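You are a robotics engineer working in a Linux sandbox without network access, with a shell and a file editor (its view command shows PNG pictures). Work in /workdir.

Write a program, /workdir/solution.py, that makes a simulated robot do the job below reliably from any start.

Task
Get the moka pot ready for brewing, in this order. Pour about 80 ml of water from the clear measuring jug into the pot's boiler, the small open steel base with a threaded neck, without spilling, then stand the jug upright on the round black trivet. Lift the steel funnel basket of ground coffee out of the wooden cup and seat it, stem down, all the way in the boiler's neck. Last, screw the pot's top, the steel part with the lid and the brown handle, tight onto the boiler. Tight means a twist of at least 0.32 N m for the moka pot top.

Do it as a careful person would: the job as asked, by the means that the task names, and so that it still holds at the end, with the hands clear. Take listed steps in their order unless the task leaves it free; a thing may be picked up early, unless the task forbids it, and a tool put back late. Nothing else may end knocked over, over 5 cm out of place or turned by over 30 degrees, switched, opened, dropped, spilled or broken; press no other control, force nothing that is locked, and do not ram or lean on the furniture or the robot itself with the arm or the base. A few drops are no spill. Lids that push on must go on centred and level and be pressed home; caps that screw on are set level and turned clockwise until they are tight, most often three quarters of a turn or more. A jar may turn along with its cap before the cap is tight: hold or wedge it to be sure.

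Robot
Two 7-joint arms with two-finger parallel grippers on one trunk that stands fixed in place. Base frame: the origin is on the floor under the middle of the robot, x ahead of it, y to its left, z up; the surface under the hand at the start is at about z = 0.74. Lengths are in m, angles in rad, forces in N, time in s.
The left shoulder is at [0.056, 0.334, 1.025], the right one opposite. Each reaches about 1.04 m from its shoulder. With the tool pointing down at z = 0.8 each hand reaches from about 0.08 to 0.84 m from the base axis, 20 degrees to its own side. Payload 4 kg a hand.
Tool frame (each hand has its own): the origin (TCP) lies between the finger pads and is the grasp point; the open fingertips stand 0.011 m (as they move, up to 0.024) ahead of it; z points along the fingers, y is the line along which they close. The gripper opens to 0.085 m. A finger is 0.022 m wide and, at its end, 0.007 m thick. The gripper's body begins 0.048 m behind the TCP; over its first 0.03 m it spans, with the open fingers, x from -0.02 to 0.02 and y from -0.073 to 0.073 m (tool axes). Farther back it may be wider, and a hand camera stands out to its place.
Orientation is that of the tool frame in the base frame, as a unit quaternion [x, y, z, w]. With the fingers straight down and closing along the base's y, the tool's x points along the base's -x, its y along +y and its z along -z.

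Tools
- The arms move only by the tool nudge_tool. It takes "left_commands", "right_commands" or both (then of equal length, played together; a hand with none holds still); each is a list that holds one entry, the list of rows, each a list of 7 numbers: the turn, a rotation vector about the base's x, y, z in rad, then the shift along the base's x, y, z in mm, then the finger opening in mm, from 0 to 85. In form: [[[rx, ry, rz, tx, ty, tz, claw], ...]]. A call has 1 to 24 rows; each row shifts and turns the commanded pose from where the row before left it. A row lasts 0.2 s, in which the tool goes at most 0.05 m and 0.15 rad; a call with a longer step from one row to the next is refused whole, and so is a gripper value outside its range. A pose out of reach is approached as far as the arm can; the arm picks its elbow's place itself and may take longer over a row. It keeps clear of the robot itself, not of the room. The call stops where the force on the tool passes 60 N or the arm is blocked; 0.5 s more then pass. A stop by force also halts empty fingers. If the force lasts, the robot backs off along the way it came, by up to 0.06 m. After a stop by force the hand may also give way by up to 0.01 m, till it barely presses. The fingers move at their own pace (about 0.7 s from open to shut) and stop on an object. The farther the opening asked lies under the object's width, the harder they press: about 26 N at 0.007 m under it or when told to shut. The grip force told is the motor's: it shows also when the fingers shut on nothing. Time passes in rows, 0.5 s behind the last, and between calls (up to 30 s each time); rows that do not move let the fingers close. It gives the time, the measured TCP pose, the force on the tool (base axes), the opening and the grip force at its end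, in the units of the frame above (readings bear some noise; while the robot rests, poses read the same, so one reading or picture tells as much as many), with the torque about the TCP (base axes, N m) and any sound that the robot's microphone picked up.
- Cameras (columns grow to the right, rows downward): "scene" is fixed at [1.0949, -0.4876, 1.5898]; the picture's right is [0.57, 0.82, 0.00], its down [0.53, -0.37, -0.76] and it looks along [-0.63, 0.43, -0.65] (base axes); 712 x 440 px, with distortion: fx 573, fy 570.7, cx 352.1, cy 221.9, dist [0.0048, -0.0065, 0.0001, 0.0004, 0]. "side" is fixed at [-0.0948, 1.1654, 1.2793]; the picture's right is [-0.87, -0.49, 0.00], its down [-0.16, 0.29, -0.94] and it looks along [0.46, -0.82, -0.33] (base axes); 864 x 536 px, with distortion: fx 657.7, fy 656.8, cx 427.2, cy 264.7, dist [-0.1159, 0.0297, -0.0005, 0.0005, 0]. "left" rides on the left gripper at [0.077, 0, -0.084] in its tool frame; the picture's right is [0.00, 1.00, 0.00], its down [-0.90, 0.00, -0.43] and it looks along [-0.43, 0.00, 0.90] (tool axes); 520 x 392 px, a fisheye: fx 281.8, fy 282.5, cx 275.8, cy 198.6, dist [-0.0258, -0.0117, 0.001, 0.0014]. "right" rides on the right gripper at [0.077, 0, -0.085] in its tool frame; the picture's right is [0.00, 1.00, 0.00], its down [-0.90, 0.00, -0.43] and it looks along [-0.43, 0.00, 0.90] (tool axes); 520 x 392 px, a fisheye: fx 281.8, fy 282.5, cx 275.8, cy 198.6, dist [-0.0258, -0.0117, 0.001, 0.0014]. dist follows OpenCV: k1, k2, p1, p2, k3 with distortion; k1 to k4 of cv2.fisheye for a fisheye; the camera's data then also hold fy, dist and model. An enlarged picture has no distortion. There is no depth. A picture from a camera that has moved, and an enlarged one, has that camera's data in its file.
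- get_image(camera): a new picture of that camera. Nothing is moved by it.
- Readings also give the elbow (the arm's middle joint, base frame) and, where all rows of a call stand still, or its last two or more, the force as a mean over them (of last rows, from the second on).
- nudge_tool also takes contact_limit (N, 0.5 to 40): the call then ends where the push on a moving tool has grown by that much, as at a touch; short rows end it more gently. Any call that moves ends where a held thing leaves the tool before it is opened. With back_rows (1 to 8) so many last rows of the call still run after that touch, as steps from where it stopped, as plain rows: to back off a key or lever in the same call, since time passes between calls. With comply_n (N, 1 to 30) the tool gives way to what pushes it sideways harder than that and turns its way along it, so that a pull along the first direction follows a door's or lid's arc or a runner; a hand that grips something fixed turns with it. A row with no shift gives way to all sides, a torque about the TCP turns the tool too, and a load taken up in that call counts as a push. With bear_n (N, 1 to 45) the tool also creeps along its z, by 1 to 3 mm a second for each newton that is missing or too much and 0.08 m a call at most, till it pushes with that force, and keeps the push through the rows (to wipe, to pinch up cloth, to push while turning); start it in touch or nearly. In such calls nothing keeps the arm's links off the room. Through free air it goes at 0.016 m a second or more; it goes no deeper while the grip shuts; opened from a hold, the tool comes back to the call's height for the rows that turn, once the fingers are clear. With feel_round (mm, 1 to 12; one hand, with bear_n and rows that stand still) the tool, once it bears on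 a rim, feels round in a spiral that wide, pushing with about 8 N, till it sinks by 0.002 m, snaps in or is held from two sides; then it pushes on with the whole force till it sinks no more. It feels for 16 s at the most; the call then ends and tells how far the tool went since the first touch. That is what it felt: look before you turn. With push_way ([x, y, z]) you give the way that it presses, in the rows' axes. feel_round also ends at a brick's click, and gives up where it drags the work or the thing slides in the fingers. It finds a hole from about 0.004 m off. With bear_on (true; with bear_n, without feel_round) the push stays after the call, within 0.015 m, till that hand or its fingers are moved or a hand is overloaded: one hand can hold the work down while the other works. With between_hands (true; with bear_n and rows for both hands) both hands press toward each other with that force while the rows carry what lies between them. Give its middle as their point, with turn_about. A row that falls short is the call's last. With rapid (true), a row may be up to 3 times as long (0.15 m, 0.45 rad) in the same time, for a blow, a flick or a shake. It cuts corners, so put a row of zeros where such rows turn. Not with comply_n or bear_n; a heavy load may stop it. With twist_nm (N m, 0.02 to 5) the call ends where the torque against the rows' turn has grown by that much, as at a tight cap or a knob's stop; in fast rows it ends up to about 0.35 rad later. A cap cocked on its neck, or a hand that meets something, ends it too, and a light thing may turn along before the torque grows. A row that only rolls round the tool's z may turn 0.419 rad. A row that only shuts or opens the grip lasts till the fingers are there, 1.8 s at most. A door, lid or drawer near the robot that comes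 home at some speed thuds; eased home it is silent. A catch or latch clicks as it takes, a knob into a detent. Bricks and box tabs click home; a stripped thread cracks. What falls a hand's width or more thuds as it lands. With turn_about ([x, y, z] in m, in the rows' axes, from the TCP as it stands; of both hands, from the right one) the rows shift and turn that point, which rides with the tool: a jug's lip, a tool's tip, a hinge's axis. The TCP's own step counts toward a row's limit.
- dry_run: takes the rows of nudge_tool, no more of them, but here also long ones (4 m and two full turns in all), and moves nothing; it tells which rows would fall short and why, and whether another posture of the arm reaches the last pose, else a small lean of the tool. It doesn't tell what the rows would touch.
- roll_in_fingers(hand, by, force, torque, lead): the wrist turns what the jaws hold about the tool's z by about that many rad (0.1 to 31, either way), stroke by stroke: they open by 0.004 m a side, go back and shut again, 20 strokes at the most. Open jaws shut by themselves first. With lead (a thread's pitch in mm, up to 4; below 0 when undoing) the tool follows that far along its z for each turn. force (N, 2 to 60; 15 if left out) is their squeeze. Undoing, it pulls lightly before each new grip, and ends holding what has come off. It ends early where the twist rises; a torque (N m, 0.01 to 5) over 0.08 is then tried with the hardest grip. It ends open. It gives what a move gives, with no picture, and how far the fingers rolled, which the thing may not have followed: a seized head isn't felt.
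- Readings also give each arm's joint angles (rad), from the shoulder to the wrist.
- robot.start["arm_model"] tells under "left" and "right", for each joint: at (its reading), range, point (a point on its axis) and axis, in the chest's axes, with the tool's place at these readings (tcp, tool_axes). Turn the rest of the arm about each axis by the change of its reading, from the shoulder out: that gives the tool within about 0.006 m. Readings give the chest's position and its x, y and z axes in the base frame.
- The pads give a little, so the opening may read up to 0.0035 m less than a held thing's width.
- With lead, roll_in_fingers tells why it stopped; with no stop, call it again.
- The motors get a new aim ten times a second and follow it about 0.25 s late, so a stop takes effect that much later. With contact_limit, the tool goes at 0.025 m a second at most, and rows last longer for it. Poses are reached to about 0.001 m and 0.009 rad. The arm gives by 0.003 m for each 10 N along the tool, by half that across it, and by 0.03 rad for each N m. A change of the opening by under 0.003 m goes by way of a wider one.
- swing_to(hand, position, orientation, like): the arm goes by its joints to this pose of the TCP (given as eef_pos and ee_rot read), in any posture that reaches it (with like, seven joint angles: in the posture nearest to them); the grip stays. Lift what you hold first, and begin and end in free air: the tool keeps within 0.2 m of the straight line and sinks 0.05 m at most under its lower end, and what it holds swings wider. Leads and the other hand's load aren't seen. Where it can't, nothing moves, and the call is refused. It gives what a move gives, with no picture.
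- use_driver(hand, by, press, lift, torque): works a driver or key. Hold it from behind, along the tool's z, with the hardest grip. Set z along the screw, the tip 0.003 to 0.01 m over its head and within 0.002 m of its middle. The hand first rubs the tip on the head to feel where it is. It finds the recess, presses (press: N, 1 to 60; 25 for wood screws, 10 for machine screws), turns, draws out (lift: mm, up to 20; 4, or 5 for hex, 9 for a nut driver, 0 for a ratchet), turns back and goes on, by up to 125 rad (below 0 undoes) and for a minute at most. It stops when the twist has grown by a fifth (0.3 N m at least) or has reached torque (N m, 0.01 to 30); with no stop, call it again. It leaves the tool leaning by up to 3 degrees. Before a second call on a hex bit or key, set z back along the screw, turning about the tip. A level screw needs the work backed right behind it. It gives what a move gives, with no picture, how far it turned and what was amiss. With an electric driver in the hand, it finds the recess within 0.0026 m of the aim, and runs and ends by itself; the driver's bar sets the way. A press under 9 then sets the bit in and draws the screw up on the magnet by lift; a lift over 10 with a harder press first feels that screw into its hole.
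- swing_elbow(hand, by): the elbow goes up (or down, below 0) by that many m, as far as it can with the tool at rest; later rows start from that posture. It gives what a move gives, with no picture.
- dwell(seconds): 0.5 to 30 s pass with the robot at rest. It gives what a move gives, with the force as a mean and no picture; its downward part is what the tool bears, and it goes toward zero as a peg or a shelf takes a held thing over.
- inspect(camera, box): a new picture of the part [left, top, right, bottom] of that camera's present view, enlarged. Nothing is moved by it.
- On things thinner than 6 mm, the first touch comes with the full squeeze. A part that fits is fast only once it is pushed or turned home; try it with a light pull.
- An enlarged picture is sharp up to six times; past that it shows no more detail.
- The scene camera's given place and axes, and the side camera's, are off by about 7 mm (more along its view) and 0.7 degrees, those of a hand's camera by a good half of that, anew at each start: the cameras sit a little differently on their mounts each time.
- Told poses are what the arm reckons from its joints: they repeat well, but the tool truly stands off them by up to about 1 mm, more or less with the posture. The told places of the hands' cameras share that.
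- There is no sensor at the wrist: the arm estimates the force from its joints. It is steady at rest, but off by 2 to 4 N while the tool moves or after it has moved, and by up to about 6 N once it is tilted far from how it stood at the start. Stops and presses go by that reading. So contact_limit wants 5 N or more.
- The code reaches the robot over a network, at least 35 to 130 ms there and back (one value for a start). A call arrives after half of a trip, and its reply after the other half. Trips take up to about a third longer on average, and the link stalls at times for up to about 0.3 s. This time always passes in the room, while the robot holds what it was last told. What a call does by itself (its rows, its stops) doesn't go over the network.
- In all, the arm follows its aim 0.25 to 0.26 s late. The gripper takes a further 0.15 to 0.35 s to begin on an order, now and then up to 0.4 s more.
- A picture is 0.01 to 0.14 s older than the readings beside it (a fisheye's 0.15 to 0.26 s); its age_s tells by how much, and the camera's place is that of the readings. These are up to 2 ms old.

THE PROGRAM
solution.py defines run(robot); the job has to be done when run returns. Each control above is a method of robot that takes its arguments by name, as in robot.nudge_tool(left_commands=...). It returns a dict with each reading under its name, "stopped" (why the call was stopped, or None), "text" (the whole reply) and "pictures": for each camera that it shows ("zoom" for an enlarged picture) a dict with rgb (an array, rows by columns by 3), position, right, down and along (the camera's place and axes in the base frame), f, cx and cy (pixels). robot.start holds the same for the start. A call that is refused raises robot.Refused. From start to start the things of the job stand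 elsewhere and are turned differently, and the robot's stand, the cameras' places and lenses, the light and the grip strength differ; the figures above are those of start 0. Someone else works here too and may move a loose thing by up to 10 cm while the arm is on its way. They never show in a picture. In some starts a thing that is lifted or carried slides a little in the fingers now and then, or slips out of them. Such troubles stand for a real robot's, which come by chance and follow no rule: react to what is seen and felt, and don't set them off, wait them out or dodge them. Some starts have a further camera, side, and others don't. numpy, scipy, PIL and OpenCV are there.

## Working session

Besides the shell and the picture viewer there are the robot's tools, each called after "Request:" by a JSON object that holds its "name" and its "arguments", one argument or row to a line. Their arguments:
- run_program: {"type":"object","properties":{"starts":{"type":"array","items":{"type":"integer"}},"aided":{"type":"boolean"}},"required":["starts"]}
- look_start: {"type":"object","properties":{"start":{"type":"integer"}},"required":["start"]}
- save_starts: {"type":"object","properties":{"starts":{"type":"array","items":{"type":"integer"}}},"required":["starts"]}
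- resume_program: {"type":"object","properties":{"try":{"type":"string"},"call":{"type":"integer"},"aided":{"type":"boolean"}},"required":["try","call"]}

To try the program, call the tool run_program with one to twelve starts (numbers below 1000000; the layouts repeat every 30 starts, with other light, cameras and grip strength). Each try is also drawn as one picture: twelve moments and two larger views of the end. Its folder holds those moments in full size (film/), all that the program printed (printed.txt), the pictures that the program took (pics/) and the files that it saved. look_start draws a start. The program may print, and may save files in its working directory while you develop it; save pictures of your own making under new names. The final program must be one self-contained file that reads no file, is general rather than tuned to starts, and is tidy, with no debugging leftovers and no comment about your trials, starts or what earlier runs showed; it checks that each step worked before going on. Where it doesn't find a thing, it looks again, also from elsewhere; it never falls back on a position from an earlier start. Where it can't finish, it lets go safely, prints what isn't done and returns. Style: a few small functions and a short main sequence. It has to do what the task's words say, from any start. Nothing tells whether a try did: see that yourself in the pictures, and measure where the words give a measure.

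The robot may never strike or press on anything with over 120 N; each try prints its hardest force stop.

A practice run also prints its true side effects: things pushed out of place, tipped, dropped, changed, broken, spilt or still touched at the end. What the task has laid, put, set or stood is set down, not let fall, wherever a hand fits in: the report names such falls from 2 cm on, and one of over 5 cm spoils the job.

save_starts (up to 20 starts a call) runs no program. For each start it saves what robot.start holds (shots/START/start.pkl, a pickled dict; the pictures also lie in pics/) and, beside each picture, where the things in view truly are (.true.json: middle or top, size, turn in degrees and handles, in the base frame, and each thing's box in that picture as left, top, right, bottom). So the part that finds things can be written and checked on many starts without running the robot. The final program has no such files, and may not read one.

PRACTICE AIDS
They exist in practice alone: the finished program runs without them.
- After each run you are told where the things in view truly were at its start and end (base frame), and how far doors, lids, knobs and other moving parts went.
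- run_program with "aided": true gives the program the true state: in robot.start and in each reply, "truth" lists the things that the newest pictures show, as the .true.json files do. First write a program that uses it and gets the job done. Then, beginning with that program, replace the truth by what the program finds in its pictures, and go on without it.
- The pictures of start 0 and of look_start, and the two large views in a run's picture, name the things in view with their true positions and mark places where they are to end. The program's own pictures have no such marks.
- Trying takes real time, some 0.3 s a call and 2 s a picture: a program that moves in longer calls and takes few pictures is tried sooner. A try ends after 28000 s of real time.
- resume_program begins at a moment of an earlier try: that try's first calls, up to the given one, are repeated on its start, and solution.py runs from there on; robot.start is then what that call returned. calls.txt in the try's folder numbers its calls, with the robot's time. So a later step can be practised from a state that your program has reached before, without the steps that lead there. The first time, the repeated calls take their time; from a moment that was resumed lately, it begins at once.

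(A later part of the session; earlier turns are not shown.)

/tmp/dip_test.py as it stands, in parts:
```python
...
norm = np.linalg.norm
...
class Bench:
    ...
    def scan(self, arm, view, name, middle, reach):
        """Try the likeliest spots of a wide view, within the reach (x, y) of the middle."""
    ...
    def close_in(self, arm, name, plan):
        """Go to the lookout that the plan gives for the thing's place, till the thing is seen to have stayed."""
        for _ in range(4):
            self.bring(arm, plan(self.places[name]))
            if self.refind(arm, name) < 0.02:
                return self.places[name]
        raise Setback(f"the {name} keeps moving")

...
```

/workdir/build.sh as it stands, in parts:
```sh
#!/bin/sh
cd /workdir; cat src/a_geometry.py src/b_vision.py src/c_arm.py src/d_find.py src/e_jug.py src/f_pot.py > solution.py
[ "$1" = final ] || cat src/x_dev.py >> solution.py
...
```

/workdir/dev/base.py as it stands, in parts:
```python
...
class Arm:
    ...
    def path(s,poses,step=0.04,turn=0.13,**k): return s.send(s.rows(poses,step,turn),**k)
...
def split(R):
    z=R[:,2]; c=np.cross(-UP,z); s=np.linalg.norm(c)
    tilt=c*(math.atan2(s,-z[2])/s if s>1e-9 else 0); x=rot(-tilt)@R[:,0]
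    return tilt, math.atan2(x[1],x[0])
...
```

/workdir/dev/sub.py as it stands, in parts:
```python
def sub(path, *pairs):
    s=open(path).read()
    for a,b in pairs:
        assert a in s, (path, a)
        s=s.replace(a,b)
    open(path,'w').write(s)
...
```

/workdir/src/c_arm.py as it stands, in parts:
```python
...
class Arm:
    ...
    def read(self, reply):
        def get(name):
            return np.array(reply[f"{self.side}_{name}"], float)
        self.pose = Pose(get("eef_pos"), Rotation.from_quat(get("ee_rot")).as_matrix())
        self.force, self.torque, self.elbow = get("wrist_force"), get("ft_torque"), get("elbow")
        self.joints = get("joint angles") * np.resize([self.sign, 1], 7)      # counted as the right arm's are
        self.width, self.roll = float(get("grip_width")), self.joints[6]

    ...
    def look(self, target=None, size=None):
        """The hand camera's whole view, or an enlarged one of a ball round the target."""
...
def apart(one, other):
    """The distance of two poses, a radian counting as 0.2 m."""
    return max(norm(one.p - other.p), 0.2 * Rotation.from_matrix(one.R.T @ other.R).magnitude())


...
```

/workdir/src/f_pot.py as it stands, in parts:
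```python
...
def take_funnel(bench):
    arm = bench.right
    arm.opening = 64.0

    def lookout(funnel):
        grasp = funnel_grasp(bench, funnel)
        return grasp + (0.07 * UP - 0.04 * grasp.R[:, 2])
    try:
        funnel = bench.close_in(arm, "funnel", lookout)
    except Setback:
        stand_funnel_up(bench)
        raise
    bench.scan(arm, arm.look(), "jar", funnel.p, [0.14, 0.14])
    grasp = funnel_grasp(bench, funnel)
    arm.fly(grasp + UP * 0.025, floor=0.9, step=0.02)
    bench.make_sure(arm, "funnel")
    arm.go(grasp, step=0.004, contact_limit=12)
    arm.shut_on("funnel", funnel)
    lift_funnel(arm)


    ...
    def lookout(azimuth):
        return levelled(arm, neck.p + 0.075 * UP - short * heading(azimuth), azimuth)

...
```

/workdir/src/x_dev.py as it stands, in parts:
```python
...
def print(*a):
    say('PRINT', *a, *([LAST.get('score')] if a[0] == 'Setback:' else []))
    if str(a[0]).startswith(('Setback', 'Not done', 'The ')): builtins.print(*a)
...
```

Request:
{"name": "run_program", "arguments": {
  "starts": [320,329,322,310,306,305,330,32,314,321],
  "aided": true
}}

```text
start 320: the program ran to its end; ended at 417 s after 254 calls; force stops 0; side effects: none; picture: runs/061_start320/film.png
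truly, at the start (base frame, m): measuring jug middle [0.412, -0.278, 0.812], turned -10.0 degrees; moka boiler middle [0.417, -0.015, 0.771], turned -4.0 degrees; trivet top [0.35, 0.446, 0.754], turned -87.0 degrees; coffee funnel basket middle [0.792, 0.104, 0.8], turned -33.0 degrees; moka boiler neck top [0.414, -0.015, 0.746], turned 123.0 degrees; moka pot lid middle [0.58, -0.15, 0.836], turned to -0.0 degrees (shut 0.0, open 112.0); moka pot top middle [0.58, -0.131, 0.787], turned -90.0 degrees; steel measuring spoon middle [0.587, -0.333, 0.743], turned 75.0 degrees; trivet middle [0.35, 0.446, 0.747], turned -87.0 degrees; jar lid middle [0.781, 0.208, 0.863], turned 8.0 degrees
truly, at the end (base frame, m): measuring jug middle [0.338, 0.443, 0.827], turned -173.0 degrees; moka boiler middle [0.426, -0.009, 0.771], turned -52.0 degrees; trivet top [0.35, 0.446, 0.754], turned -87.0 degrees; coffee funnel basket middle [0.424, -0.006, 0.775], turned -67.0 degrees; moka boiler neck top [0.424, -0.006, 0.746], turned 74.0 degrees
truly, parts that move: moka pot lid turns from 0 (shut) to 112 (open) degrees: -0 at the start, -0 to -0 on the way, -0 at the end; frother switch slides from 0 (shut) to 8 (open) mm: 0 at the start, 0 to 0 on the way, 0 at the end; frother whisk turns from 0 (shut) to 360 (open) degrees: -0 at the start, -0 to -0 on the way, -0 at the end; mill crank turns from 0 (shut) to 360 (open) degrees: -0 at the start, -0 to -0 on the way, -0 at the end
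The boiler holds about 80 ml of water.
The moka pot is ready.

start 329: the program ran to its end; ended at 430 s after 249 calls; force stops 0; side effects: none; picture: runs/061_start329/film.png
truly, at the start (base frame, m): measuring jug middle [0.434, -0.223, 0.812], turned 22.0 degrees; moka boiler middle [0.367, 0.195, 0.771], turned -160.0 degrees; trivet top [0.527, 0.509, 0.754], turned -99.0 degrees; coffee funnel basket middle [0.842, 0.154, 0.8], turned -33.0 degrees; moka boiler neck top [0.37, 0.196, 0.746], turned -34.0 degrees; moka pot lid middle [0.63, -0.1, 0.836], turned to -0.0 degrees (shut 0.0, open 112.0); trivet middle [0.527, 0.509, 0.747], turned -99.0 degrees; moka pot top middle [0.63, -0.081, 0.787], turned -90.0 degrees; jar lid middle [0.831, 0.258, 0.863], turned 8.0 degrees
truly, at the end (base frame, m): measuring jug middle [0.517, 0.518, 0.827], turned 152.0 degrees; moka boiler middle [0.383, 0.216, 0.771], turned 85.0 degrees; trivet top [0.527, 0.509, 0.754], turned -99.0 degrees; coffee funnel basket middle [0.383, 0.213, 0.775], turned -104.0 degrees; moka boiler neck top [0.383, 0.213, 0.746], turned -148.0 degrees
truly, parts that move: moka pot lid turns from 0 (shut) to 112 (open) degrees: -0 at the start, -0 to -0 on the way, -0 at the end; frother switch slides from 0 (shut) to 8 (open) mm: 0 at the start, 0 to 0 on the way, 0 at the end; frother whisk turns from 0 (shut) to 360 (open) degrees: -0 at the start, -0 to -0 on the way, -0 at the end; mill crank turns from 0 (shut) to 360 (open) degrees: -0 at the start, -0 to -0 on the way, -0 at the end
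The boiler holds about 86 ml of water.
Setback: the work has slipped
The moka pot is ready.

start 322: the program ran to its end; ended at 482 s after 303 calls; force stops 0; side effects: none; picture: runs/061_start322/film.png
truly, at the start (base frame, m): measuring jug middle [0.378, -0.39, 0.812], turned 44.0 degrees; moka boiler middle [0.345, 0.198, 0.771], turned 145.0 degrees; trivet top [0.442, 0.459, 0.754], turned -114.0 degrees; coffee funnel basket middle [0.792, 0.154, 0.8], turned -33.0 degrees; moka boiler neck top [0.348, 0.196, 0.746], turned -88.0 degrees; moka pot lid middle [0.58, -0.1, 0.836], turned to -0.0 degrees (shut 0.0, open 112.0); moka pot top middle [0.58, -0.081, 0.787], turned -90.0 degrees; trivet middle [0.442, 0.459, 0.747], turned -114.0 degrees; jar lid middle [0.781, 0.258, 0.863], turned 8.0 degrees; steel measuring spoon middle [0.587, -0.282, 0.743], turned 75.0 degrees
truly, at the end (base frame, m): measuring jug middle [0.425, 0.463, 0.827], turned 149.0 degrees; moka boiler middle [0.356, 0.229, 0.771], turned 80.0 degrees; trivet top [0.442, 0.459, 0.754], turned -114.0 degrees; coffee funnel basket middle [0.356, 0.226, 0.775], turned -70.0 degrees; moka boiler neck top [0.355, 0.226, 0.746], turned -154.0 degrees
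truly, parts that move: moka pot lid turns from 0 (shut) to 112 (open) degrees: -0 at the start, -0 to -0 on the way, -0 at the end; frother whisk turns from 0 (shut) to 360 (open) degrees: -0 at the start, -0 to -0 on the way, -0 at the end; mill crank turns from 0 (shut) to 360 (open) degrees: -0 at the start, -0 to -0 on the way, -0 at the end
The boiler holds about 76 ml of water.
Setback: the work has slipped
Setback: the work has slipped
The moka pot is ready.

start 310: the program ran to its end; ended at 498 s after 256 calls; force stops 0; side effects: spilled 12 ml or g; something was spilt; picture: runs/061_start310/film.png
truly, at the start (base frame, m): measuring jug middle [0.355, -0.396, 0.812], turned 47.0 degrees; moka boiler middle [0.269, -0.08, 0.771], turned 167.0 degrees; trivet top [0.486, 0.391, 0.754], turned 107.0 degrees; coffee funnel basket middle [0.742, 0.054, 0.8], turned -33.0 degrees; moka boiler neck top [0.272, -0.081, 0.746], turned -66.0 degrees; moka pot lid middle [0.53, -0.2, 0.836], turned to -0.0 degrees (shut 0.0, open 112.0); moka pot top middle [0.53, -0.181, 0.787], turned -90.0 degrees; steel measuring spoon middle [0.537, -0.382, 0.743], turned 75.0 degrees; jar lid middle [0.731, 0.158, 0.863], turned 8.0 degrees; tall tumbler middle [0.71, -0.36, 0.798], turned -90.0 degrees; coffee bean jar middle [0.731, 0.158, 0.805], turned 8.0 degrees; trivet middle [0.486, 0.391, 0.747], turned 107.0 degrees; espresso cup middle [0.68, -0.47, 0.768], turned -120.0 degrees; teaspoon middle [0.595, -0.49, 0.747], turned -80.0 degrees
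truly, at the end (base frame, m): measuring jug middle [0.471, 0.391, 0.827], turned -174.0 degrees; moka boiler middle [0.269, -0.08, 0.771], turned 167.0 degrees; trivet top [0.486, 0.391, 0.754], turned 107.0 degrees; coffee funnel basket middle [0.243, -0.169, 0.759], turned 36.0 degrees; moka boiler neck top [0.272, -0.081, 0.746], turned -66.0 degrees; frother switch middle [0.525, -0.61, 0.769], slid to 0.0 (shut 0.0, open 0.008)
truly, parts that move: moka pot lid turns from 0 (shut) to 112 (open) degrees: -0 at the start, -0 to -0 on the way, -0 at the end; frother switch slides from 0 (shut) to 8 (open) mm: 0 at the start, 0 to 0 on the way, 0 at the end; frother whisk turns from 0 (shut) to 360 (open) degrees: -0 at the start, -0 to -0 on the way, -0 at the end; mill crank turns from 0 (shut) to 360 (open) degrees: -0 at the start, -0 to -0 on the way, -0 at the end
The boiler holds about 85 ml of water.
Setback: the funnel is not in the fingers
Setback: lost sight of the funnel
Setback: could not find the funnel
Setback: could not find the funnel
Setback: could not find the funnel
Not done: seating the funnel in the boiler, screwing the top on

start 306: the program ran to its end; ended at 405 s after 242 calls; force stops 0; side effects: none; picture: runs/061_start306/film.png
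truly, at the start (base frame, m): measuring jug middle [0.409, -0.455, 0.812], turned -24.0 degrees; moka boiler middle [0.379, -0.085, 0.771], turned 106.0 degrees; trivet top [0.418, 0.17, 0.754], turned 85.0 degrees; coffee funnel basket middle [0.792, 0.104, 0.8], turned -33.0 degrees; moka boiler neck top [0.38, -0.088, 0.746], turned -127.0 degrees; trivet middle [0.418, 0.17, 0.747], turned 85.0 degrees; moka pot lid middle [0.58, -0.15, 0.836], turned to -0.0 degrees (shut 0.0, open 112.0); moka pot top middle [0.58, -0.131, 0.787], turned -90.0 degrees; steel measuring spoon middle [0.587, -0.333, 0.743], turned 75.0 degrees; jar lid middle [0.781, 0.208, 0.863], turned 8.0 degrees; frother switch middle [0.575, -0.56, 0.769], slid to 0.0 (shut 0.0, open 0.008); teaspoon middle [0.645, -0.44, 0.747], turned -80.0 degrees; battery milk frother middle [0.575, -0.549, 0.753], turned -90.0 degrees
truly, at the end (base frame, m): measuring jug middle [0.403, 0.172, 0.827], turned 176.0 degrees; moka boiler middle [0.391, -0.076, 0.771], turned 37.0 degrees; trivet top [0.418, 0.17, 0.754], turned 85.0 degrees; coffee funnel basket middle [0.388, -0.078, 0.775], turned -75.0 degrees; moka boiler neck top [0.388, -0.078, 0.746], turned 164.0 degrees
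truly, parts that move: moka pot lid turns from 0 (shut) to 112 (open) degrees: -0 at the start, -0 to -0 on the way, -0 at the end; frother switch slides from 0 (shut) to 8 (open) mm: 0 at the start, 0 to 0 on the way, 0 at the end; frother whisk turns from 0 (shut) to 360 (open) degrees: -0 at the start, -0 to -0 on the way, -0 at the end; hot plate dial turns from -170 (shut) to 0 (open) degrees: -170 at the start, -170 to -170 on the way, -170 at the end; mill crank turns from 0 (shut) to 360 (open) degrees: -0 at the start, -0 to -0 on the way, -0 at the end
The boiler holds about 84 ml of water.
The moka pot is ready.

start 305: the program ran to its end; ended at 397 s after 244 calls; force stops 0; side effects: none; picture: runs/061_start305/film.png
truly, at the start (base frame, m): measuring jug middle [0.32, -0.549, 0.812], turned 177.0 degrees; moka boiler middle [0.428, 0.003, 0.771], turned -12.0 degrees; trivet top [0.362, 0.47, 0.754], turned -165.0 degrees; coffee funnel basket middle [0.742, 0.054, 0.8], turned -33.0 degrees; moka boiler neck top [0.425, 0.004, 0.746], turned 114.0 degrees; moka pot lid middle [0.53, -0.2, 0.836], turned to -0.0 degrees (shut 0.0, open 112.0); moka pot top middle [0.53, -0.181, 0.787], turned -90.0 degrees; jar lid middle [0.731, 0.158, 0.863], turned 8.0 degrees; steel measuring spoon middle [0.537, -0.382, 0.743], turned 75.0 degrees; coffee bean jar middle [0.731, 0.158, 0.805], turned 8.0 degrees
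truly, at the end (base frame, m): measuring jug middle [0.345, 0.468, 0.827], turned -163.0 degrees; moka boiler middle [0.435, 0.005, 0.771], turned -99.0 degrees; trivet top [0.362, 0.47, 0.754], turned -165.0 degrees; coffee funnel basket middle [0.435, 0.008, 0.775], turned -101.0 degrees; moka boiler neck top [0.435, 0.008, 0.746], turned 28.0 degrees; frother switch middle [0.525, -0.61, 0.769], slid to 0.0 (shut 0.0, open 0.008); trivet middle [0.362, 0.47, 0.747], turned -165.0 degrees
truly, parts that move: moka pot lid turns from 0 (shut) to 112 (open) degrees: -0 at the start, -0 to -0 on the way, -0 at the end; frother switch slides from 0 (shut) to 8 (open) mm: 0 at the start, 0 to 0 on the way, 0 at the end; frother whisk turns from 0 (shut) to 360 (open) degrees: -0 at the start, -0 to -0 on the way, -0 at the end; mill crank turns from 0 (shut) to 360 (open) degrees: -0 at the start, -0 to -0 on the way, -0 at the end
The boiler holds about 83 ml of water.
The moka pot is ready.

start 330: the program ran to its end; ended at 419 s after 254 calls; force stops 0; side effects: none; picture: runs/061_start330/film.png
truly, at the start (base frame, m): measuring jug middle [0.476, -0.356, 0.812], turned -166.0 degrees; moka boiler middle [0.452, 0.239, 0.771], turned 167.0 degrees; trivet top [0.507, 0.438, 0.754], turned 145.0 degrees; coffee funnel basket middle [0.842, 0.104, 0.8], turned -33.0 degrees; moka boiler neck top [0.455, 0.238, 0.746], turned -66.0 degrees; moka pot lid middle [0.63, -0.15, 0.836], turned to -0.0 degrees (shut 0.0, open 112.0); moka pot top middle [0.63, -0.131, 0.787], turned -90.0 degrees; trivet middle [0.507, 0.438, 0.747], turned 145.0 degrees
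truly, at the end (base frame, m): measuring jug middle [0.49, 0.444, 0.827], turned 165.0 degrees; moka boiler middle [0.464, 0.24, 0.771], turned 98.0 degrees; trivet top [0.507, 0.438, 0.754], turned 145.0 degrees; coffee funnel basket middle [0.464, 0.237, 0.775], turned -82.0 degrees; moka boiler neck top [0.464, 0.237, 0.746], turned -135.0 degrees
truly, parts that move: moka pot lid turns from 0 (shut) to 112 (open) degrees: -0 at the start, -0 to -0 on the way, -0 at the end; frother switch slides from 0 (shut) to 8 (open) mm: 0 at the start, 0 to 0 on the way, 0 at the end; frother whisk turns from 0 (shut) to 360 (open) degrees: -0 at the start, -0 to -0 on the way, -0 at the end; mill crank turns from 0 (shut) to 360 (open) degrees: -0 at the start, -0 to -0 on the way, -0 at the end
The boiler holds about 83 ml of water.
The moka pot is ready.

start 32: the program ran to its end; ended at 363 s after 232 calls; force stops 0; side effects: none; picture: runs/061_start32/film.png
truly, at the start (base frame, m): measuring jug middle [0.444, -0.148, 0.812], turned -172.0 degrees; moka boiler middle [0.535, 0.122, 0.771], turned -100.0 degrees; trivet top [0.393, 0.114, 0.754], turned -93.0 degrees; coffee funnel basket middle [0.842, 0.104, 0.8], turned -33.0 degrees; moka boiler neck top [0.536, 0.125, 0.746], turned 26.0 degrees; moka pot lid middle [0.63, -0.15, 0.836], turned to -0.0 degrees (shut 0.0, open 112.0); moka pot top middle [0.63, -0.131, 0.787], turned -90.0 degrees; trivet middle [0.393, 0.114, 0.747], turned -93.0 degrees
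truly, at the end (base frame, m): measuring jug middle [0.369, 0.105, 0.827], turned -146.0 degrees; moka boiler middle [0.54, 0.131, 0.771], turned -172.0 degrees; trivet top [0.393, 0.114, 0.754], turned -93.0 degrees; coffee funnel basket middle [0.543, 0.131, 0.775], turned -84.0 degrees; moka boiler neck top [0.543, 0.131, 0.746], turned -45.0 degrees
truly, parts that move: moka pot lid turns from 0 (shut) to 112 (open) degrees: -0 at the start, -0 to -0 on the way, -0 at the end; frother switch slides from 0 (shut) to 8 (open) mm: 0 at the start, 0 to 0 on the way, 0 at the end; mill crank turns from 0 (shut) to 360 (open) degrees: -0 at the start, -0 to -0 on the way, -0 at the end
The boiler holds about 75 ml of water.
The moka pot is ready.

start 314: the program ran to its end; ended at 406 s after 249 calls; force stops 0; side effects: none; picture: runs/061_start314/film.png
truly, at the start (base frame, m): measuring jug middle [0.377, -0.282, 0.812], turned -65.0 degrees; moka boiler middle [0.39, 0.105, 0.771], turned -144.0 degrees; trivet top [0.335, 0.518, 0.754], turned -92.0 degrees; coffee funnel basket middle [0.792, 0.154, 0.8], turned -33.0 degrees; moka boiler neck top [0.393, 0.107, 0.746], turned -18.0 degrees; moka pot lid middle [0.58, -0.1, 0.836], turned to -0.0 degrees (shut 0.0, open 112.0); moka pot top middle [0.58, -0.081, 0.787], turned -90.0 degrees; trivet middle [0.335, 0.518, 0.747], turned -92.0 degrees; steel measuring spoon middle [0.587, -0.283, 0.743], turned 75.0 degrees; jar lid middle [0.781, 0.258, 0.863], turned 8.0 degrees
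truly, at the end (base frame, m): measuring jug middle [0.322, 0.511, 0.827], turned -173.0 degrees; moka boiler middle [0.403, 0.119, 0.771], turned 80.0 degrees; trivet top [0.335, 0.518, 0.754], turned -92.0 degrees; coffee funnel basket middle [0.402, 0.116, 0.775], turned -137.0 degrees; moka boiler neck top [0.403, 0.116, 0.746], turned -154.0 degrees; trivet middle [0.335, 0.518, 0.747], turned -92.0 degrees
truly, parts that move: moka pot lid turns from 0 (shut) to 112 (open) degrees: -0 at the start, -0 to -0 on the way, -0 at the end; frother switch slides from 0 (shut) to 8 (open) mm: 0 at the start, 0 to 0 on the way, 0 at the end; frother whisk turns from 0 (shut) to 360 (open) degrees: -0 at the start, -0 to -0 on the way, -0 at the end; mill crank turns from 0 (shut) to 360 (open) degrees: -0 at the start, -0 to -0 on the way, -0 at the end
The boiler holds about 80 ml of water.
The moka pot is ready.

start 321: the program ran to its end; ended at 411 s after 261 calls; force stops 0; side effects: none; picture: runs/061_start321/film.png
truly, at the start (base frame, m): measuring jug middle [0.363, -0.308, 0.812], turned 8.0 degrees; moka boiler middle [0.368, -0.063, 0.771], turned 41.0 degrees; trivet top [0.43, 0.327, 0.754], turned 173.0 degrees; coffee funnel basket middle [0.792, 0.054, 0.8], turned -33.0 degrees; moka boiler neck top [0.366, -0.065, 0.746], turned 168.0 degrees; moka pot lid middle [0.58, -0.2, 0.836], turned to -0.0 degrees (shut 0.0, open 112.0); trivet middle [0.43, 0.327, 0.747], turned 173.0 degrees; jar lid middle [0.781, 0.158, 0.863], turned 8.0 degrees; moka pot top middle [0.58, -0.181, 0.787], turned -90.0 degrees; coffee bean jar middle [0.781, 0.158, 0.805], turned 8.0 degrees
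truly, at the end (base frame, m): measuring jug middle [0.415, 0.326, 0.827], turned -152.0 degrees; moka boiler middle [0.381, -0.06, 0.771], turned -25.0 degrees; trivet top [0.43, 0.327, 0.754], turned 173.0 degrees; coffee funnel basket middle [0.378, -0.059, 0.775], turned -72.0 degrees; moka boiler neck top [0.378, -0.059, 0.746], turned 102.0 degrees
truly, parts that move: moka pot lid turns from 0 (shut) to 112 (open) degrees: -0 at the start, -0 to -0 on the way, -0 at the end; frother switch slides from 0 (shut) to 8 (open) mm: 0 at the start, 0 to 0 on the way, 0 at the end; mill crank turns from 0 (shut) to 360 (open) degrees: -0 at the start, -0 to -0 on the way, -0 at the end
The boiler holds about 84 ml of water.
The moka pot is ready.
```

```bash
cd /workdir; for s in 310 322 329; do echo == $s; cut -c1-170 runs/061_start$s/log.txt | grep -v "ml 0.0\|\] twist" | awk '/step True/{n++} n>=4' | grep -v "fly l\|confirm l" | head -42 | tail -n +$([ $s = 310 ] && echo 1 || echo 16) | head -$([ $s = 310 ] && echo 18 || echo 30); done; grep -h "SINK\|REFUSED" runs/061*/log.txt | cut -c1-150; for d in runs/061*; do grep "twist" $d/log.txt | awk '{printf "%s:%s ", $3, $NF} END {print ""}'; done
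```

```text
== 310
[151] ==== step True clock 257.9 wall 898
[154] fly r [] [0.706 0.037 0.927] strain 0.32 [ 0.5  0.8  0.   1.7 -0.1 -0.4  0.1] [ 0.5  0.8 -0.1  1.7 -0.2 -0.4  0.2] t 267.7
[155] confirm r funnel True [0.52, 0.81, 0.87] err [ 0.8  0.2 -0. ] -1 [0.748 0.057]
[157] confirm r jar True [0.79] err [-1.4 -6.5  0. ] 0 [0.73  0.151]
[160] fly r [] [0.745 0.048 0.862] strain 0.57 [ 0.2  1.1  0.   1.2  1.7 -0.9 -1.1] [ 0.1  1.1 -0.2  1.2 -1.2  0.7  2. ] t 275.4
[161] sure funnel 0.88 [-0.6  0.   0.1]
[165] funnel in hand 0.8 [-4.6 -0.5 13. ] [ 0.91   0.143 -0.388] tilt 10.7 true 12 err [-0.2  1.1 -1.9]
[168] carry r [0.911 0.   ] [ 0.332 -0.188  0.886] strain 0.77 [-0.3  0.8  0.   2.   2.3 -1.4 -0.1] [-0.5  0.9 -0.3  2.  -0.6  1.2  2.9] t 289.2
[169] confirm r boiler True [0.49] err [ 0.5 -0.1  0. ] 0 [ 0.273 -0.081]
[170] funnel in hand 0.86 [-5.8 -0.4 12.4] [ 0.922  0.191 -0.336] tilt 4.5 true 5 err [-0.5  0.6 -2.2]
[171]   ! STOPPED right nudge_tool stopped in row 7 (right hand): the held thing left the tool
[171]   at [ 11.1 -19.   74.8] [-0.  2.  1.] [-0.22 -0.22  0.27] 0.0452
[171] PRINT Setback: the funnel is not in the fingers None
[178] fly r [] [0.734 0.015 0.927] strain 0.59 [ 0.2  1.   0.   1.2  1.8 -0.9 -1.2] [ 0.1  1.  -0.   1.2  1.8 -0.9 -1.2] t 313.3
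[179] confirm r funnel False [0.06, 0.07, 0.09] err [499.8 223.2  41. ]  [0.748 0.057]
[181] PRINT Setback: lost sight of the funnel [0.25]
[187] fly r [] [ 0.29  -0.28   1.193] strain 0.71 [ 0.4 -0.4  0.   1.8  0.2  1.5 -0.4] [ 0.4 -0.4 -0.   1.8  0.2  1.5 -0.4] t 329.5
[193] fly r [] [ 0.486 -0.2    1.191] strain 0.62 [ 0.4  0.   0.   1.5  0.2  1.3 -0.4] [ 0.4  0.  -0.   1.5  0.2  1.3 -0.4] t 341.9
== 322
[209] SINK aim [0. 0.] is [ 1.8  0.  14.5] tilt [ 0.1 -0.2]
[213] seated? 0.85 [ 0.1  0.6 -4.2] 0.5 [0.348, 0.199, 0.775] 0
[213] ==== step True clock 334.0 wall 1254
[217] fly r [] [ 0.578 -0.104  0.952] strain 0.42 [ 0.4  0.5  0.   1.5 -0.   0.8  1.3] [ 0.4  0.5 -0.   1.5  0.   0.8  1.3] t 345.1
[218] confirm r top True [0.78, 0.7] err [-0.5  1.7 -0. ] 95 [ 0.58  -0.098]
[220] fly r [] [ 0.58  -0.098  0.866] strain 0.53 [ 0.4  0.8  0.   1.3 -0.   1.1  1.2] [ 0.4  0.8 -0.   1.3  0.   1.1  1.2] t 348.1
[221] sure top 0.76 [-0.2 -0.   0. ]
[225] top in hand same 0.68 [ -0.7   0.1 -13.8] in-hand tilt 0.1 w 0.0803 true tilt 0 err [-0.6  1.1  0.4]
[227] carry r [0.838 0.   ] [0.442 0.146 0.838] strain 0.58 [0.9 0.9 0.  1.1 0.  1.1 0.7] [ 0.9  0.9  0.   1.1 -0.   1.1  0.7] t 359.1
[228] confirm r boiler True [0.86] err [-0.8  1.6  2. ] 0 [0.347 0.2  ]
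[229] top in hand NEW 0.68 [ -1.2  -0.  -12.3] in-hand tilt 2.4 w 0.0796 true tilt 2 err [-1.1  1.3 -2.1]
[231] top in hand same 0.66 [ -1.   -0.4 -12.1] in-hand tilt 2.4 w 0.0796 true tilt 1 err [ 0.1 -0.3 -2.1]
[232]   ! STOPPED right nudge_tool stopped in row 12 (right hand): touch
[232]   at [-0.2  0.8 88.3] [ 2. -1. -3.] [-0.05  0.24  0.01] 0.0796
[233]   at [-0.3  1.  76.4] [-1. -1.  0.] [ 0.26 -0.01 -0.06] 0.0788
[234] top in hand NEW 0.68 [ -2.7  -0.1 -15.7] in-hand tilt 3.5 w 0.0788 true tilt 0 err [-0.6 -0.4 -2.9]
[239] fly r [] [0.347 0.199 1.003] strain 0.65 [ 1.1  0.6  0.   1.3 -0.   1.1  0.5] [1.1 0.5 0.  1.3 0.  1.  0.5] t 374.9
[240] confirm r top True [0.85, 0.79] err [-0.4  0.6 -3. ] 84 [0.347 0.2  ]
[242] fly r [] [0.347 0.2   0.917] strain 0.65 [ 1.1  0.8  0.   1.  -0.   1.3  0.4] [ 1.1  0.8  0.   1.1 -0.   1.3  0.4] t 377.7
[243] sure top 0.8 [-0.5 -1.1  0. ]
[258] fly r [] [0.348 0.204 1.003] strain 0.65 [ 1.1  0.6  0.   1.2 -0.   1.1  0.3] [ 1.1  0.6 -0.   1.3  0.   1.1  0.3] t 409.5
[259] confirm r top True [0.77, 0.85] err [-1.6  1.7 -1. ] -105 [0.348 0.205]
[261] fly r [] [0.348 0.205 0.917] strain 0.66 [ 1.1  0.8  0.   1.  -0.   1.3  0.2] [1.1 0.8 0.  1.1 0.  1.3 0.2] t 412.3
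[262] sure top 0.79 [-0.  -0.5  0. ]
[268]   ! STOPPED right nudge_tool stopped in row 4 (right hand): the held thing left the tool
[268] PRINT Setback: the work has slipped None
[271] top in hand NEW 0.47 [  0.8  -0.8 -25.6] in-hand tilt 5.3 w 0.0803 true tilt 0 err [2.7 0.7 1.7]
== 329
[181] SINK aim [-1. -1.] is [ 3.3  0.4 17.5] tilt [-1.  -0.3]
[185] seated? 0.86 [ 0.6  0.6 -1.7] 2.0 [0.371, 0.2, 0.775] 0
[185] ==== step True clock 310.0 wall 1089
[189] fly r [] [ 0.628 -0.102  0.952] strain 0.46 [0.4 0.6 0.  1.3 0.  0.9 1.3] [ 0.4  0.6  0.   1.3 -0.   0.9  1.3] t 320.9
[190] confirm r top True [0.87, 0.61] err [ 0.1 -0.6 -0. ] 95 [ 0.63  -0.101]
[192] fly r [] [ 0.63  -0.101  0.866] strain 0.63 [ 0.4  0.9  0.   1.1 -0.   1.2  1.3] [ 0.4  0.9  0.   1.1 -0.   1.2  1.3] t 323.9
[193] sure top 0.83 [1.  0.1 0. ]
[197] top in hand same 0.63 [  0.5   1.6 -17.3] in-hand tilt 0.6 w 0.0804 true tilt 0 err [-0.2 -0.4 -0.2]
[199] carry r [0.837 0.   ] [0.443 0.116 0.838] strain 0.52 [ 0.9  0.9  0.   1.2 -0.   1.1  0.4] [ 0.9  0.8  0.1  1.2 -0.1  1.1  0.5] t 335.1
[200] confirm r boiler True [0.64] err [-0.2 -0.4  2. ] 0 [0.37 0.2 ]
[201] top in hand same 0.65 [  0.6   1.9 -17.9] in-hand tilt 0.1 w 0.0804 true tilt 0 err [-0.3 -0.9 -0.4]
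[203] top in hand same 0.66 [  0.7   1.6 -17.8] in-hand tilt 0.1 w 0.0804 true tilt 0 err [-0.9 -0.4 -0.6]
[204]   ! STOPPED right nudge_tool stopped in row 13 (right hand): touch
[204]   at [-0.  -0.2 82. ] [ 1. -1. -4.] [0.14 0.54 0.02] 0.0804
[205]   at [ 0.7  0.8 82. ] [-1. -5.  9.] [0.31 0.4  0.04] 0.0804
[206] top in hand NEW 0.66 [  0.4   1.5 -18. ] in-hand tilt 2.2 w 0.0804 true tilt 1 err [ 1.8 -0.3  1.1]
[218] fly r [] [0.369 0.206 1.003] strain 0.96 [ 1.   0.8  0.   0.7 -0.   1.6  2.9] [ 1.   0.8 -0.1  0.8  0.   1.6  2.9] t 378.2
[219] confirm r top True [0.88, 0.79] err [-0.4  0.9 -1. ] -118 [0.371 0.207]
[221] fly r [] [0.371 0.207 0.917] strain 0.93 [ 1.   0.9  0.   0.9 -0.   1.3  2.8] [ 1.   0.9 -0.1  1.   0.   1.3  2.8] t 381.1
[222] sure top 0.81 [0.9 1.4 0. ]
[233] MOVED moka boiler [0.368, 0.217, 0.771] 174.0 [0.375, 0.218, 0.771] 158.0 0
[233] MOVED coffee funnel basket [0.372, 0.217, 0.775] -14.0 [0.379, 0.217, 0.775] -30.0 0
[234] MOVED coffee funnel basket [0.379, 0.217, 0.775] -30.0 [0.381, 0.211, 0.775] -45.0 0
[235]   ! STOPPED right nudge_tool stopped in row 4 (right hand): the held thing left the tool
[235] PRINT Setback: the work has slipped None
[238] top in hand NEW 0.4 [  2.6   2.8 -26.3] in-hand tilt 1.0 w 0.08 true tilt 0 err [-1.3 -3.4  3.1]
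[242] ==== step True clock 412.3 wall 1386
[177] SINK aim [-1.3  0.4] is [ 2.6  0.6 15.6] tilt [-1.   0.1]
[179] SINK aim [ 0.1 -0.6] is [ 3.1 -0.3 13.3] tilt [-1.4 -0.2]
[181] SINK aim [-0.4 -0.8] is [ 2.4 -0.1 15.6] tilt [-0.3 -0.9]
[164] SINK aim [-0.6 -0.3] is [ 2.8 -0.2 13.4] tilt [ 0.3 -0.1]
[189] SINK aim [ 0.2 -0.4] is [ 3.1 -0.6 11.7] tilt [-1.   0.1]
[186] SINK aim [0.4 0.1] is [ 2.9 -0.1 14.3] tilt [-0.9 -0.5]
[209] SINK aim [0. 0.] is [ 1.8  0.  14.5] tilt [ 0.1 -0.2]
[181] SINK aim [-1. -1.] is [ 3.3  0.4 17.5] tilt [-1.  -0.3]
[174] SINK aim [1.2 0.6] is [ 2.7  0.7 12.4] tilt [-0.7 -0.2]
0.0:0.11 0.4:0.05 0.8:0.09 1.2:0.08 1.6:0.02 2.0:-0.04 2.4:0.04 2.8:0.04 3.2:-0.05 3.6:0.22 4.0:0.11 4.4:0.22 4.8:0.09 5.2:0.03 5.6:-0.11 6.0:0.19 6.4:0.52 6.8:0.29 7.2:0.42 
0.0:0.0 0.4:-0.01 0.8:0.02 1.2:0.02 1.6:0.02 2.0:0.0 2.4:0.11 2.8:0.0 3.2:-0.02 3.6:-0.04 4.0:-0.06 4.4:-0.13 4.8:-0.06 5.2:-0.19 5.6:-0.06 6.0:0.29 6.4:0.34 6.8:0.4 

0.0:0.25 0.4:0.14 0.8:0.12 1.2:0.16 1.6:0.08 2.0:0.17 2.4:0.03 2.8:0.18 3.2:0.18 3.6:0.33 4.0:0.11 4.4:0.2 4.8:0.22 5.2:0.19 5.6:0.05 6.0:0.5 6.4:0.56 6.8:0.3 7.2:0.61 7.6:0.51 8.0:0.53 
0.0:0.07 0.4:0.09 0.8:0.09 1.2:0.15 1.6:0.1 2.0:0.08 2.4:-0.02 2.8:0.0 3.2:0.25 3.6:0.1 4.0:0.08 4.4:0.1 4.8:0.16 5.2:0.18 5.6:0.2 6.0:0.49 6.4:0.54 6.8:0.61 
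0.0:0.15 0.4:0.19 0.8:0.26 1.2:0.19 1.6:0.36 2.0:0.17 2.4:0.29 2.8:0.22 3.2:0.28 3.6:0.11 4.0:0.38 4.4:0.21 4.8:0.32 5.2:0.21 5.6:0.44 6.0:0.6 6.4:0.71 
0.0:0.04 0.4:-0.09 0.8:-0.05 1.2:0.02 1.6:-0.18 2.0:-0.03 2.4:0.01 2.8:0.09 3.2:-0.01 3.6:-0.08 4.0:-0.06 4.4:0.16 4.8:0.0 5.2:0.1 5.6:0.07 6.0:0.28 6.4:0.47 6.8:0.4 
0.0:0.05 0.4:0.12 0.8:0.15 1.2:0.04 1.6:0.04 2.0:0.03 2.4:0.01 2.8:0.12 3.2:0.04 3.6:0.05 4.0:0.16 4.4:0.03 4.4:0.17 4.8:0.02 4.8:0.14 5.2:0.06 5.6:0.39 6.0:0.35 6.3:0.45 
0.0:0.05 0.4:0.06 0.8:-0.03 1.2:0.06 1.6:0.42 2.0:0.11 2.4:0.11 2.8:0.28 3.2:0.21 3.6:0.35 4.0:0.21 4.4:0.06 4.8:0.03 5.2:0.15 5.6:-0.02 6.0:0.21 6.4:0.5 6.8:0.47 7.2:0.22 7.2:0.45 
0.0:0.27 0.4:0.09 0.8:0.11 1.2:0.09 1.6:0.12 2.0:0.1 2.4:0.15 2.8:0.15 3.2:0.15 3.6:0.15 4.0:0.19 4.4:0.2 4.8:0.28 5.2:0.19 5.6:0.24 6.0:0.52 6.4:0.54 6.8:0.61 
```

```bash
cd /workdir; python - <<'EOF'
import glob, re, numpy as np
out=[]
for f in sorted(glob.glob('runs/0[3-6]*/log.txt')):
    L=open(f).read().split('\n'); prev=None
    for l in L:
        if 'SINK' in l or 'Setback' in l: break
        m=re.search(r'funnel in hand \S+ \[([^\]]*)\] \[([^\]]*)\]', l)
        if m:
            p=np.array(m.group(1).split(),float); u=np.array(m.group(2).split(),float)
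            if prev is not None and np.linalg.norm(p-prev[0])>1.0: out.append((f[5:18], (p-prev[0]).round(1).tolist(), round(np.degrees(np.linalg.norm(u-prev[1])),1)))
            prev=(p,u)
for o in out: print(o)
EOF
sed -n '/\[262\]/,$p' runs/061_start322/log.txt | cut -c1-150 | head -30
```

```text
('037_start307/', [-0.5, 0.0, 0.9], np.float64(0.8))
('037_start308/', [0.9, 0.6, -0.6], np.float64(0.5))
('037_start311/', [-0.9, 0.2, 0.6], np.float64(0.5))
('037_start311/', [-2.4, -1.5, 4.1], np.float64(13.0))
('037_start311/', [2.7, 1.4, -3.8], np.float64(3.6))
('037_start311/', [-1.0, 0.0, 0.3], np.float64(0.3))
('038_start303/', [2.7, 0.9, -1.4], np.float64(12.4))
('038_start303/', [-1.0, -0.6, 1.4], np.float64(7.9))
('038_start303/', [-0.2, 0.4, -1.3], np.float64(9.0))
('038_start303/', [1.4, -0.4, 1.1], np.float64(16.2))
('038_start308/', [0.8, 0.3, -1.0], np.float64(11.6))
('045_start315/', [0.8, -0.1, -0.6], np.float64(1.6))
('050_start311/', [-1.1, -0.2, -1.0], np.float64(14.4))
('050_start311/', [-2.4, -2.0, -2.3], np.float64(44.2))
('051_start311/', [-1.2, 0.1, -1.7], np.float64(33.7))
('051_start311/', [0.9, 0.2, -0.5], np.float64(4.4))
('051_start311/', [-1.4, 0.3, 0.9], np.float64(6.4))
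('051_start311/', [-1.1, -0.1, 0.1], np.float64(5.9))
('051_start311/', [1.3, -0.1, -0.5], np.float64(10.6))
('051_start311/', [2.4, -0.1, 1.1], np.float64(20.9))
('051_start311/', [-2.9, -0.6, 1.0], np.float64(38.9))
('054_start303/', [-4.2, -0.4, 0.4], np.float64(5.2))
('054_start322/', [-1.3, 0.3, 0.3], np.float64(4.6))
('054_start47/l', [-1.3, 0.0, 0.1], np.float64(2.3))
('054_start47/l', [-2.1, -0.1, -0.5], np.float64(3.1))
('061_start306/', [-1.0, -0.2, 0.2], np.float64(1.0))
('061_start310/', [-1.2, 0.1, -0.6], np.float64(4.1))
('061_start32/l', [-1.0, -0.4, 0.7], np.float64(1.0))
('061_start321/', [-1.5, 0.4, -0.4], np.float64(4.0))
[262] sure top 0.79 [-0.  -0.5  0. ]
[265] twist 3.2 [ 2.1  6.9 57. ] [-2. -5. 23.] -0.1 0.0803 0.04
[266] twist 3.6 [ 3.8  8.1 56.5] [ -4. -12.  45.] -0.5 0.0803 0.05
[267] twist 4.0 [ 3.5  8.4 56.2] [-2. -9. 43.] -0.8 0.0803 0.16
[268]   ! STOPPED right nudge_tool stopped in row 4 (right hand): the held thing left the tool
[268] twist 4.4 [ 3.   7.4 56.6] [-1. -3.  2.] -1.0 0.0803 0.03
[268] PRINT Setback: the work has slipped None
[271] top in hand NEW 0.47 [  0.8  -0.8 -25.6] in-hand tilt 5.3 w 0.0803 true tilt 0 err [2.7 0.7 1.7]
[272] twist 4.4 [ 5.7  9.8 56.1] [-4. -7. 34.] -1.4 0.0803 0.17
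[273]   ! STOPPED right nudge_tool stopped in row 4 (right hand): the held thing left the tool
[273] twist 4.8 [ 5.9  9.1 56.5] [ 0. -2.  3.] -1.6 0.0803 0.02
[273] PRINT Setback: the work has slipped None
[276] top in hand same 0.5 [  0.5  -0.3 -24.7] in-hand tilt 6.6 w 0.0803 true tilt 0 err [ 3.1 -1.1  2.6]
[277] twist 4.8 [ 6.6 11.9 55.6] [-6. -8. 35.] -1.9 0.0803 0.14
[278] twist 5.2 [ 6.4 13.1 55.5] [ -8. -10.  44.] -2.2 0.0803 0.06
[279] MOVED moka boiler [0.351, 0.216, 0.771] 131.0 [0.352, 0.222, 0.771] 121.0 0
[279] MOVED coffee funnel basket [0.354, 0.213, 0.775] -19.0 [0.354, 0.219, 0.775] -29.0 0
[279] twist 5.6 [ 6.  18.8 55.4] [-5. -1. 43.] -2.6 0.0809 0.39
[284] fly r [] [0.353 0.217 1.003] strain 0.65 [ 1.1  0.6  0.   1.2 -0.   1.1  0.2] [ 1.1  0.6 -0.   1.2  0.   1.1  0.2] t 449.8
[285] confirm r top True [0.71, 0.8] err [-1.2  1.7  0. ] 68 [0.352 0.22 ]
[288] fly r [] [0.352 0.22  0.917] strain 0.95 [ 1.1  0.9  0.   0.9 -0.   1.3  2.9] [ 0.8  0.9 -0.6  0.9  0.5  1.4  2.7] t 456.9
[289] sure top 0.79 [ 0.1 -0.7  0. ]
[292] twist 6.0 [ 5.9 24.7 55.8] [ 0. -0. 20.] 2.3 0.0801 0.35
[293] twist 6.3 [ 8.2 28.7 55.4] [-2. -2. 43.] 1.9 0.0803 0.45
[296]   > ['heard: thud']
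[296] ==== step True clock 469.3 wall 1570
[299] fly l [] [0.36 0.6  1.18] strain 0.77 [ 1.   0.1  0.   1.4  0.4  1.6 -1.3] [ 1.   0.1 -0.1  1.4  0.4  1.6 -1.4] t 472.1
[301]   > ['heard: thud']
[303] fly r [] [ 0.36 -0.6   1.18] strain 0.77 [-1.   0.1  0.   1.4 -0.4  1.6  1.3] [-1.   0.1  0.1  1.4 -0.4  1.6  1.4] t 482.1
[303] PRINT The moka pot is ready.
```

View /workdir/runs/061_start322/film.png

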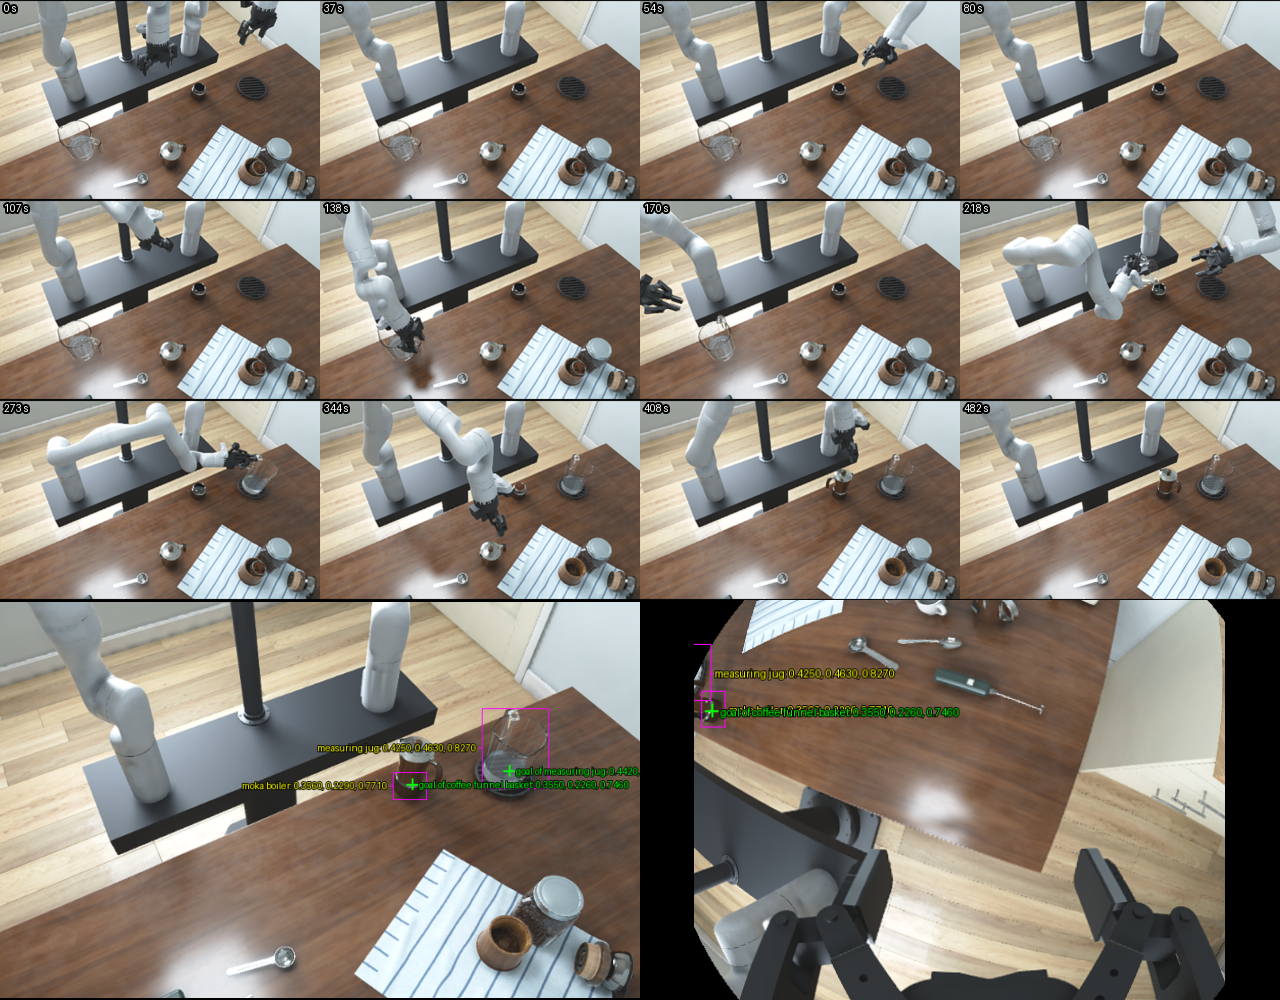

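```bash
cd /workdir; grep -c "thud" runs/06[01]*/log.txt runs/057*/log.txt runs/054*/log.txt | grep -v ":0" | tr '\n' ' '; echo; for d in runs/061*; do echo "$d $(grep "twist" $d/log.txt | sed 's/.*twist \([^ ]*\) \[\([^]]*\)\].*/\2/' | awk '{printf "%s,%s,%s ", int($1), int($2), int($3)}')"; done; grep -B3 thud runs/061_start3{29,14,21}/log.txt | cut -c1-150 | head -20
```

```text
runs/061_start321/log.txt:1 runs/061_start322/log.txt:2 runs/057_start310/log.txt:1 runs/057_start320/log.txt:1 runs/057_start329/log.txt:1 
runs/061_start305 3,0,66 4,0,66 4,0,65 5,0,57 5,0,57 5,0,57 5,1,56 4,1,56 5,1,56 6,2,56 7,2,56 7,1,56 6,2,56 6,2,55 6,3,55 8,6,55 13,6,55 15,4,55 14,2,55 
runs/061_start306 0,2,65 1,2,64 1,2,64 1,2,63 2,1,57 2,1,57 1,1,56 1,2,56 0,3,56 1,3,56 1,3,56 3,4,56 4,4,55 3,4,55 3,4,55 4,7,55 7,8,55 8,8,54 
runs/061_start310 
runs/061_start314 1,2,66 1,2,65 1,2,65 1,2,65 2,2,57 2,2,57 2,3,57 2,4,56 2,4,56 5,6,57 5,6,56 5,6,56 5,5,55 4,6,56 4,6,55 6,10,55 10,9,55 11,9,55 12,8,55 13,7,55 11,6,55 
runs/061_start32 0,-2,64 0,-2,64 0,-1,64 0,-1,63 0,0,57 1,0,57 1,0,57 2,0,57 1,0,56 1,0,56 1,1,56 1,1,56 3,2,56 4,2,55 5,1,55 5,4,55 7,4,55 7,4,55 
runs/061_start320 1,4,65 1,4,65 1,3,64 2,3,64 2,2,57 2,2,57 2,2,57 1,3,56 1,3,56 2,4,56 3,4,56 4,4,55 4,4,55 4,4,55 3,4,55 5,8,55 9,9,55 
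runs/061_start321 0,0,61 0,0,58 0,0,58 0,0,57 0,0,57 0,0,57 0,1,56 0,1,56 1,1,56 1,1,56 2,1,56 3,0,56 3,0,55 3,0,55 2,0,55 4,5,55 8,4,55 9,4,55 
runs/061_start322 0,1,58 0,1,58 0,1,58 0,1,57 0,1,57 0,3,57 0,4,56 0,5,56 2,6,57 3,8,56 3,8,56 3,7,56 5,9,56 5,9,56 6,11,55 6,13,55 6,18,55 5,24,55 8,28,55 
runs/061_start329 -1,3,61 0,3,59 0,4,58 0,4,58 0,4,58 0,5,57 0,6,57 0,6,57 1,10,57 2,11,57 1,11,56 0,11,56 0,12,56 0,13,56 1,14,56 1,17,56 8,17,55 9,12,55 7,10,56 11,13,55 
runs/061_start330 1,0,66 2,1,65 2,1,65 2,1,64 3,0,57 2,0,56 2,0,56 2,0,56 2,0,56 2,0,56 3,0,55 5,0,55 5,0,55 5,0,55 5,0,55 7,-1,55 9,-2,54 10,-4,55 
runs/061_start321/log.txt-[209]   at [ 1.9  1.7 88.7] [-1. -1. -4.] [ 0.06 -0.18 -0.17] 0.0792
runs/061_start321/log.txt-[210]   at [ 4.6  3.5 85. ] [2. 1. 6.] [-0.09 -0.07 -0.01] 0.0789
runs/061_start321/log.txt-[211] top in hand NEW 0.5 [  1.1   0.4 -14.5] in-hand tilt 6.7 w 0.0789 true tilt 5 err [ 2.9  2.2 -2.1]
runs/061_start321/log.txt:[213]   > ['heard: thud']
```

```bash
cd /workdir; python - <<'EOF'
import sys; sys.path.insert(0, 'dev')
from sub import sub, between
sub('src/f_pot.py',
('''    bench.scan(arm, arm.look(), "jar", funnel.p, [0.14, 0.14])
''', '''    bench.scan(arm, arm.look(), "jar", funnel.p, [0.14, 0.14])
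    if apart(lookout(funnel), arm.pose) > 0.05:
        funnel = bench.close_in(arm, "funnel", lookout)
'''))
EOF
./build.sh; cp -r src src_v9
```

```text
(no output)
```

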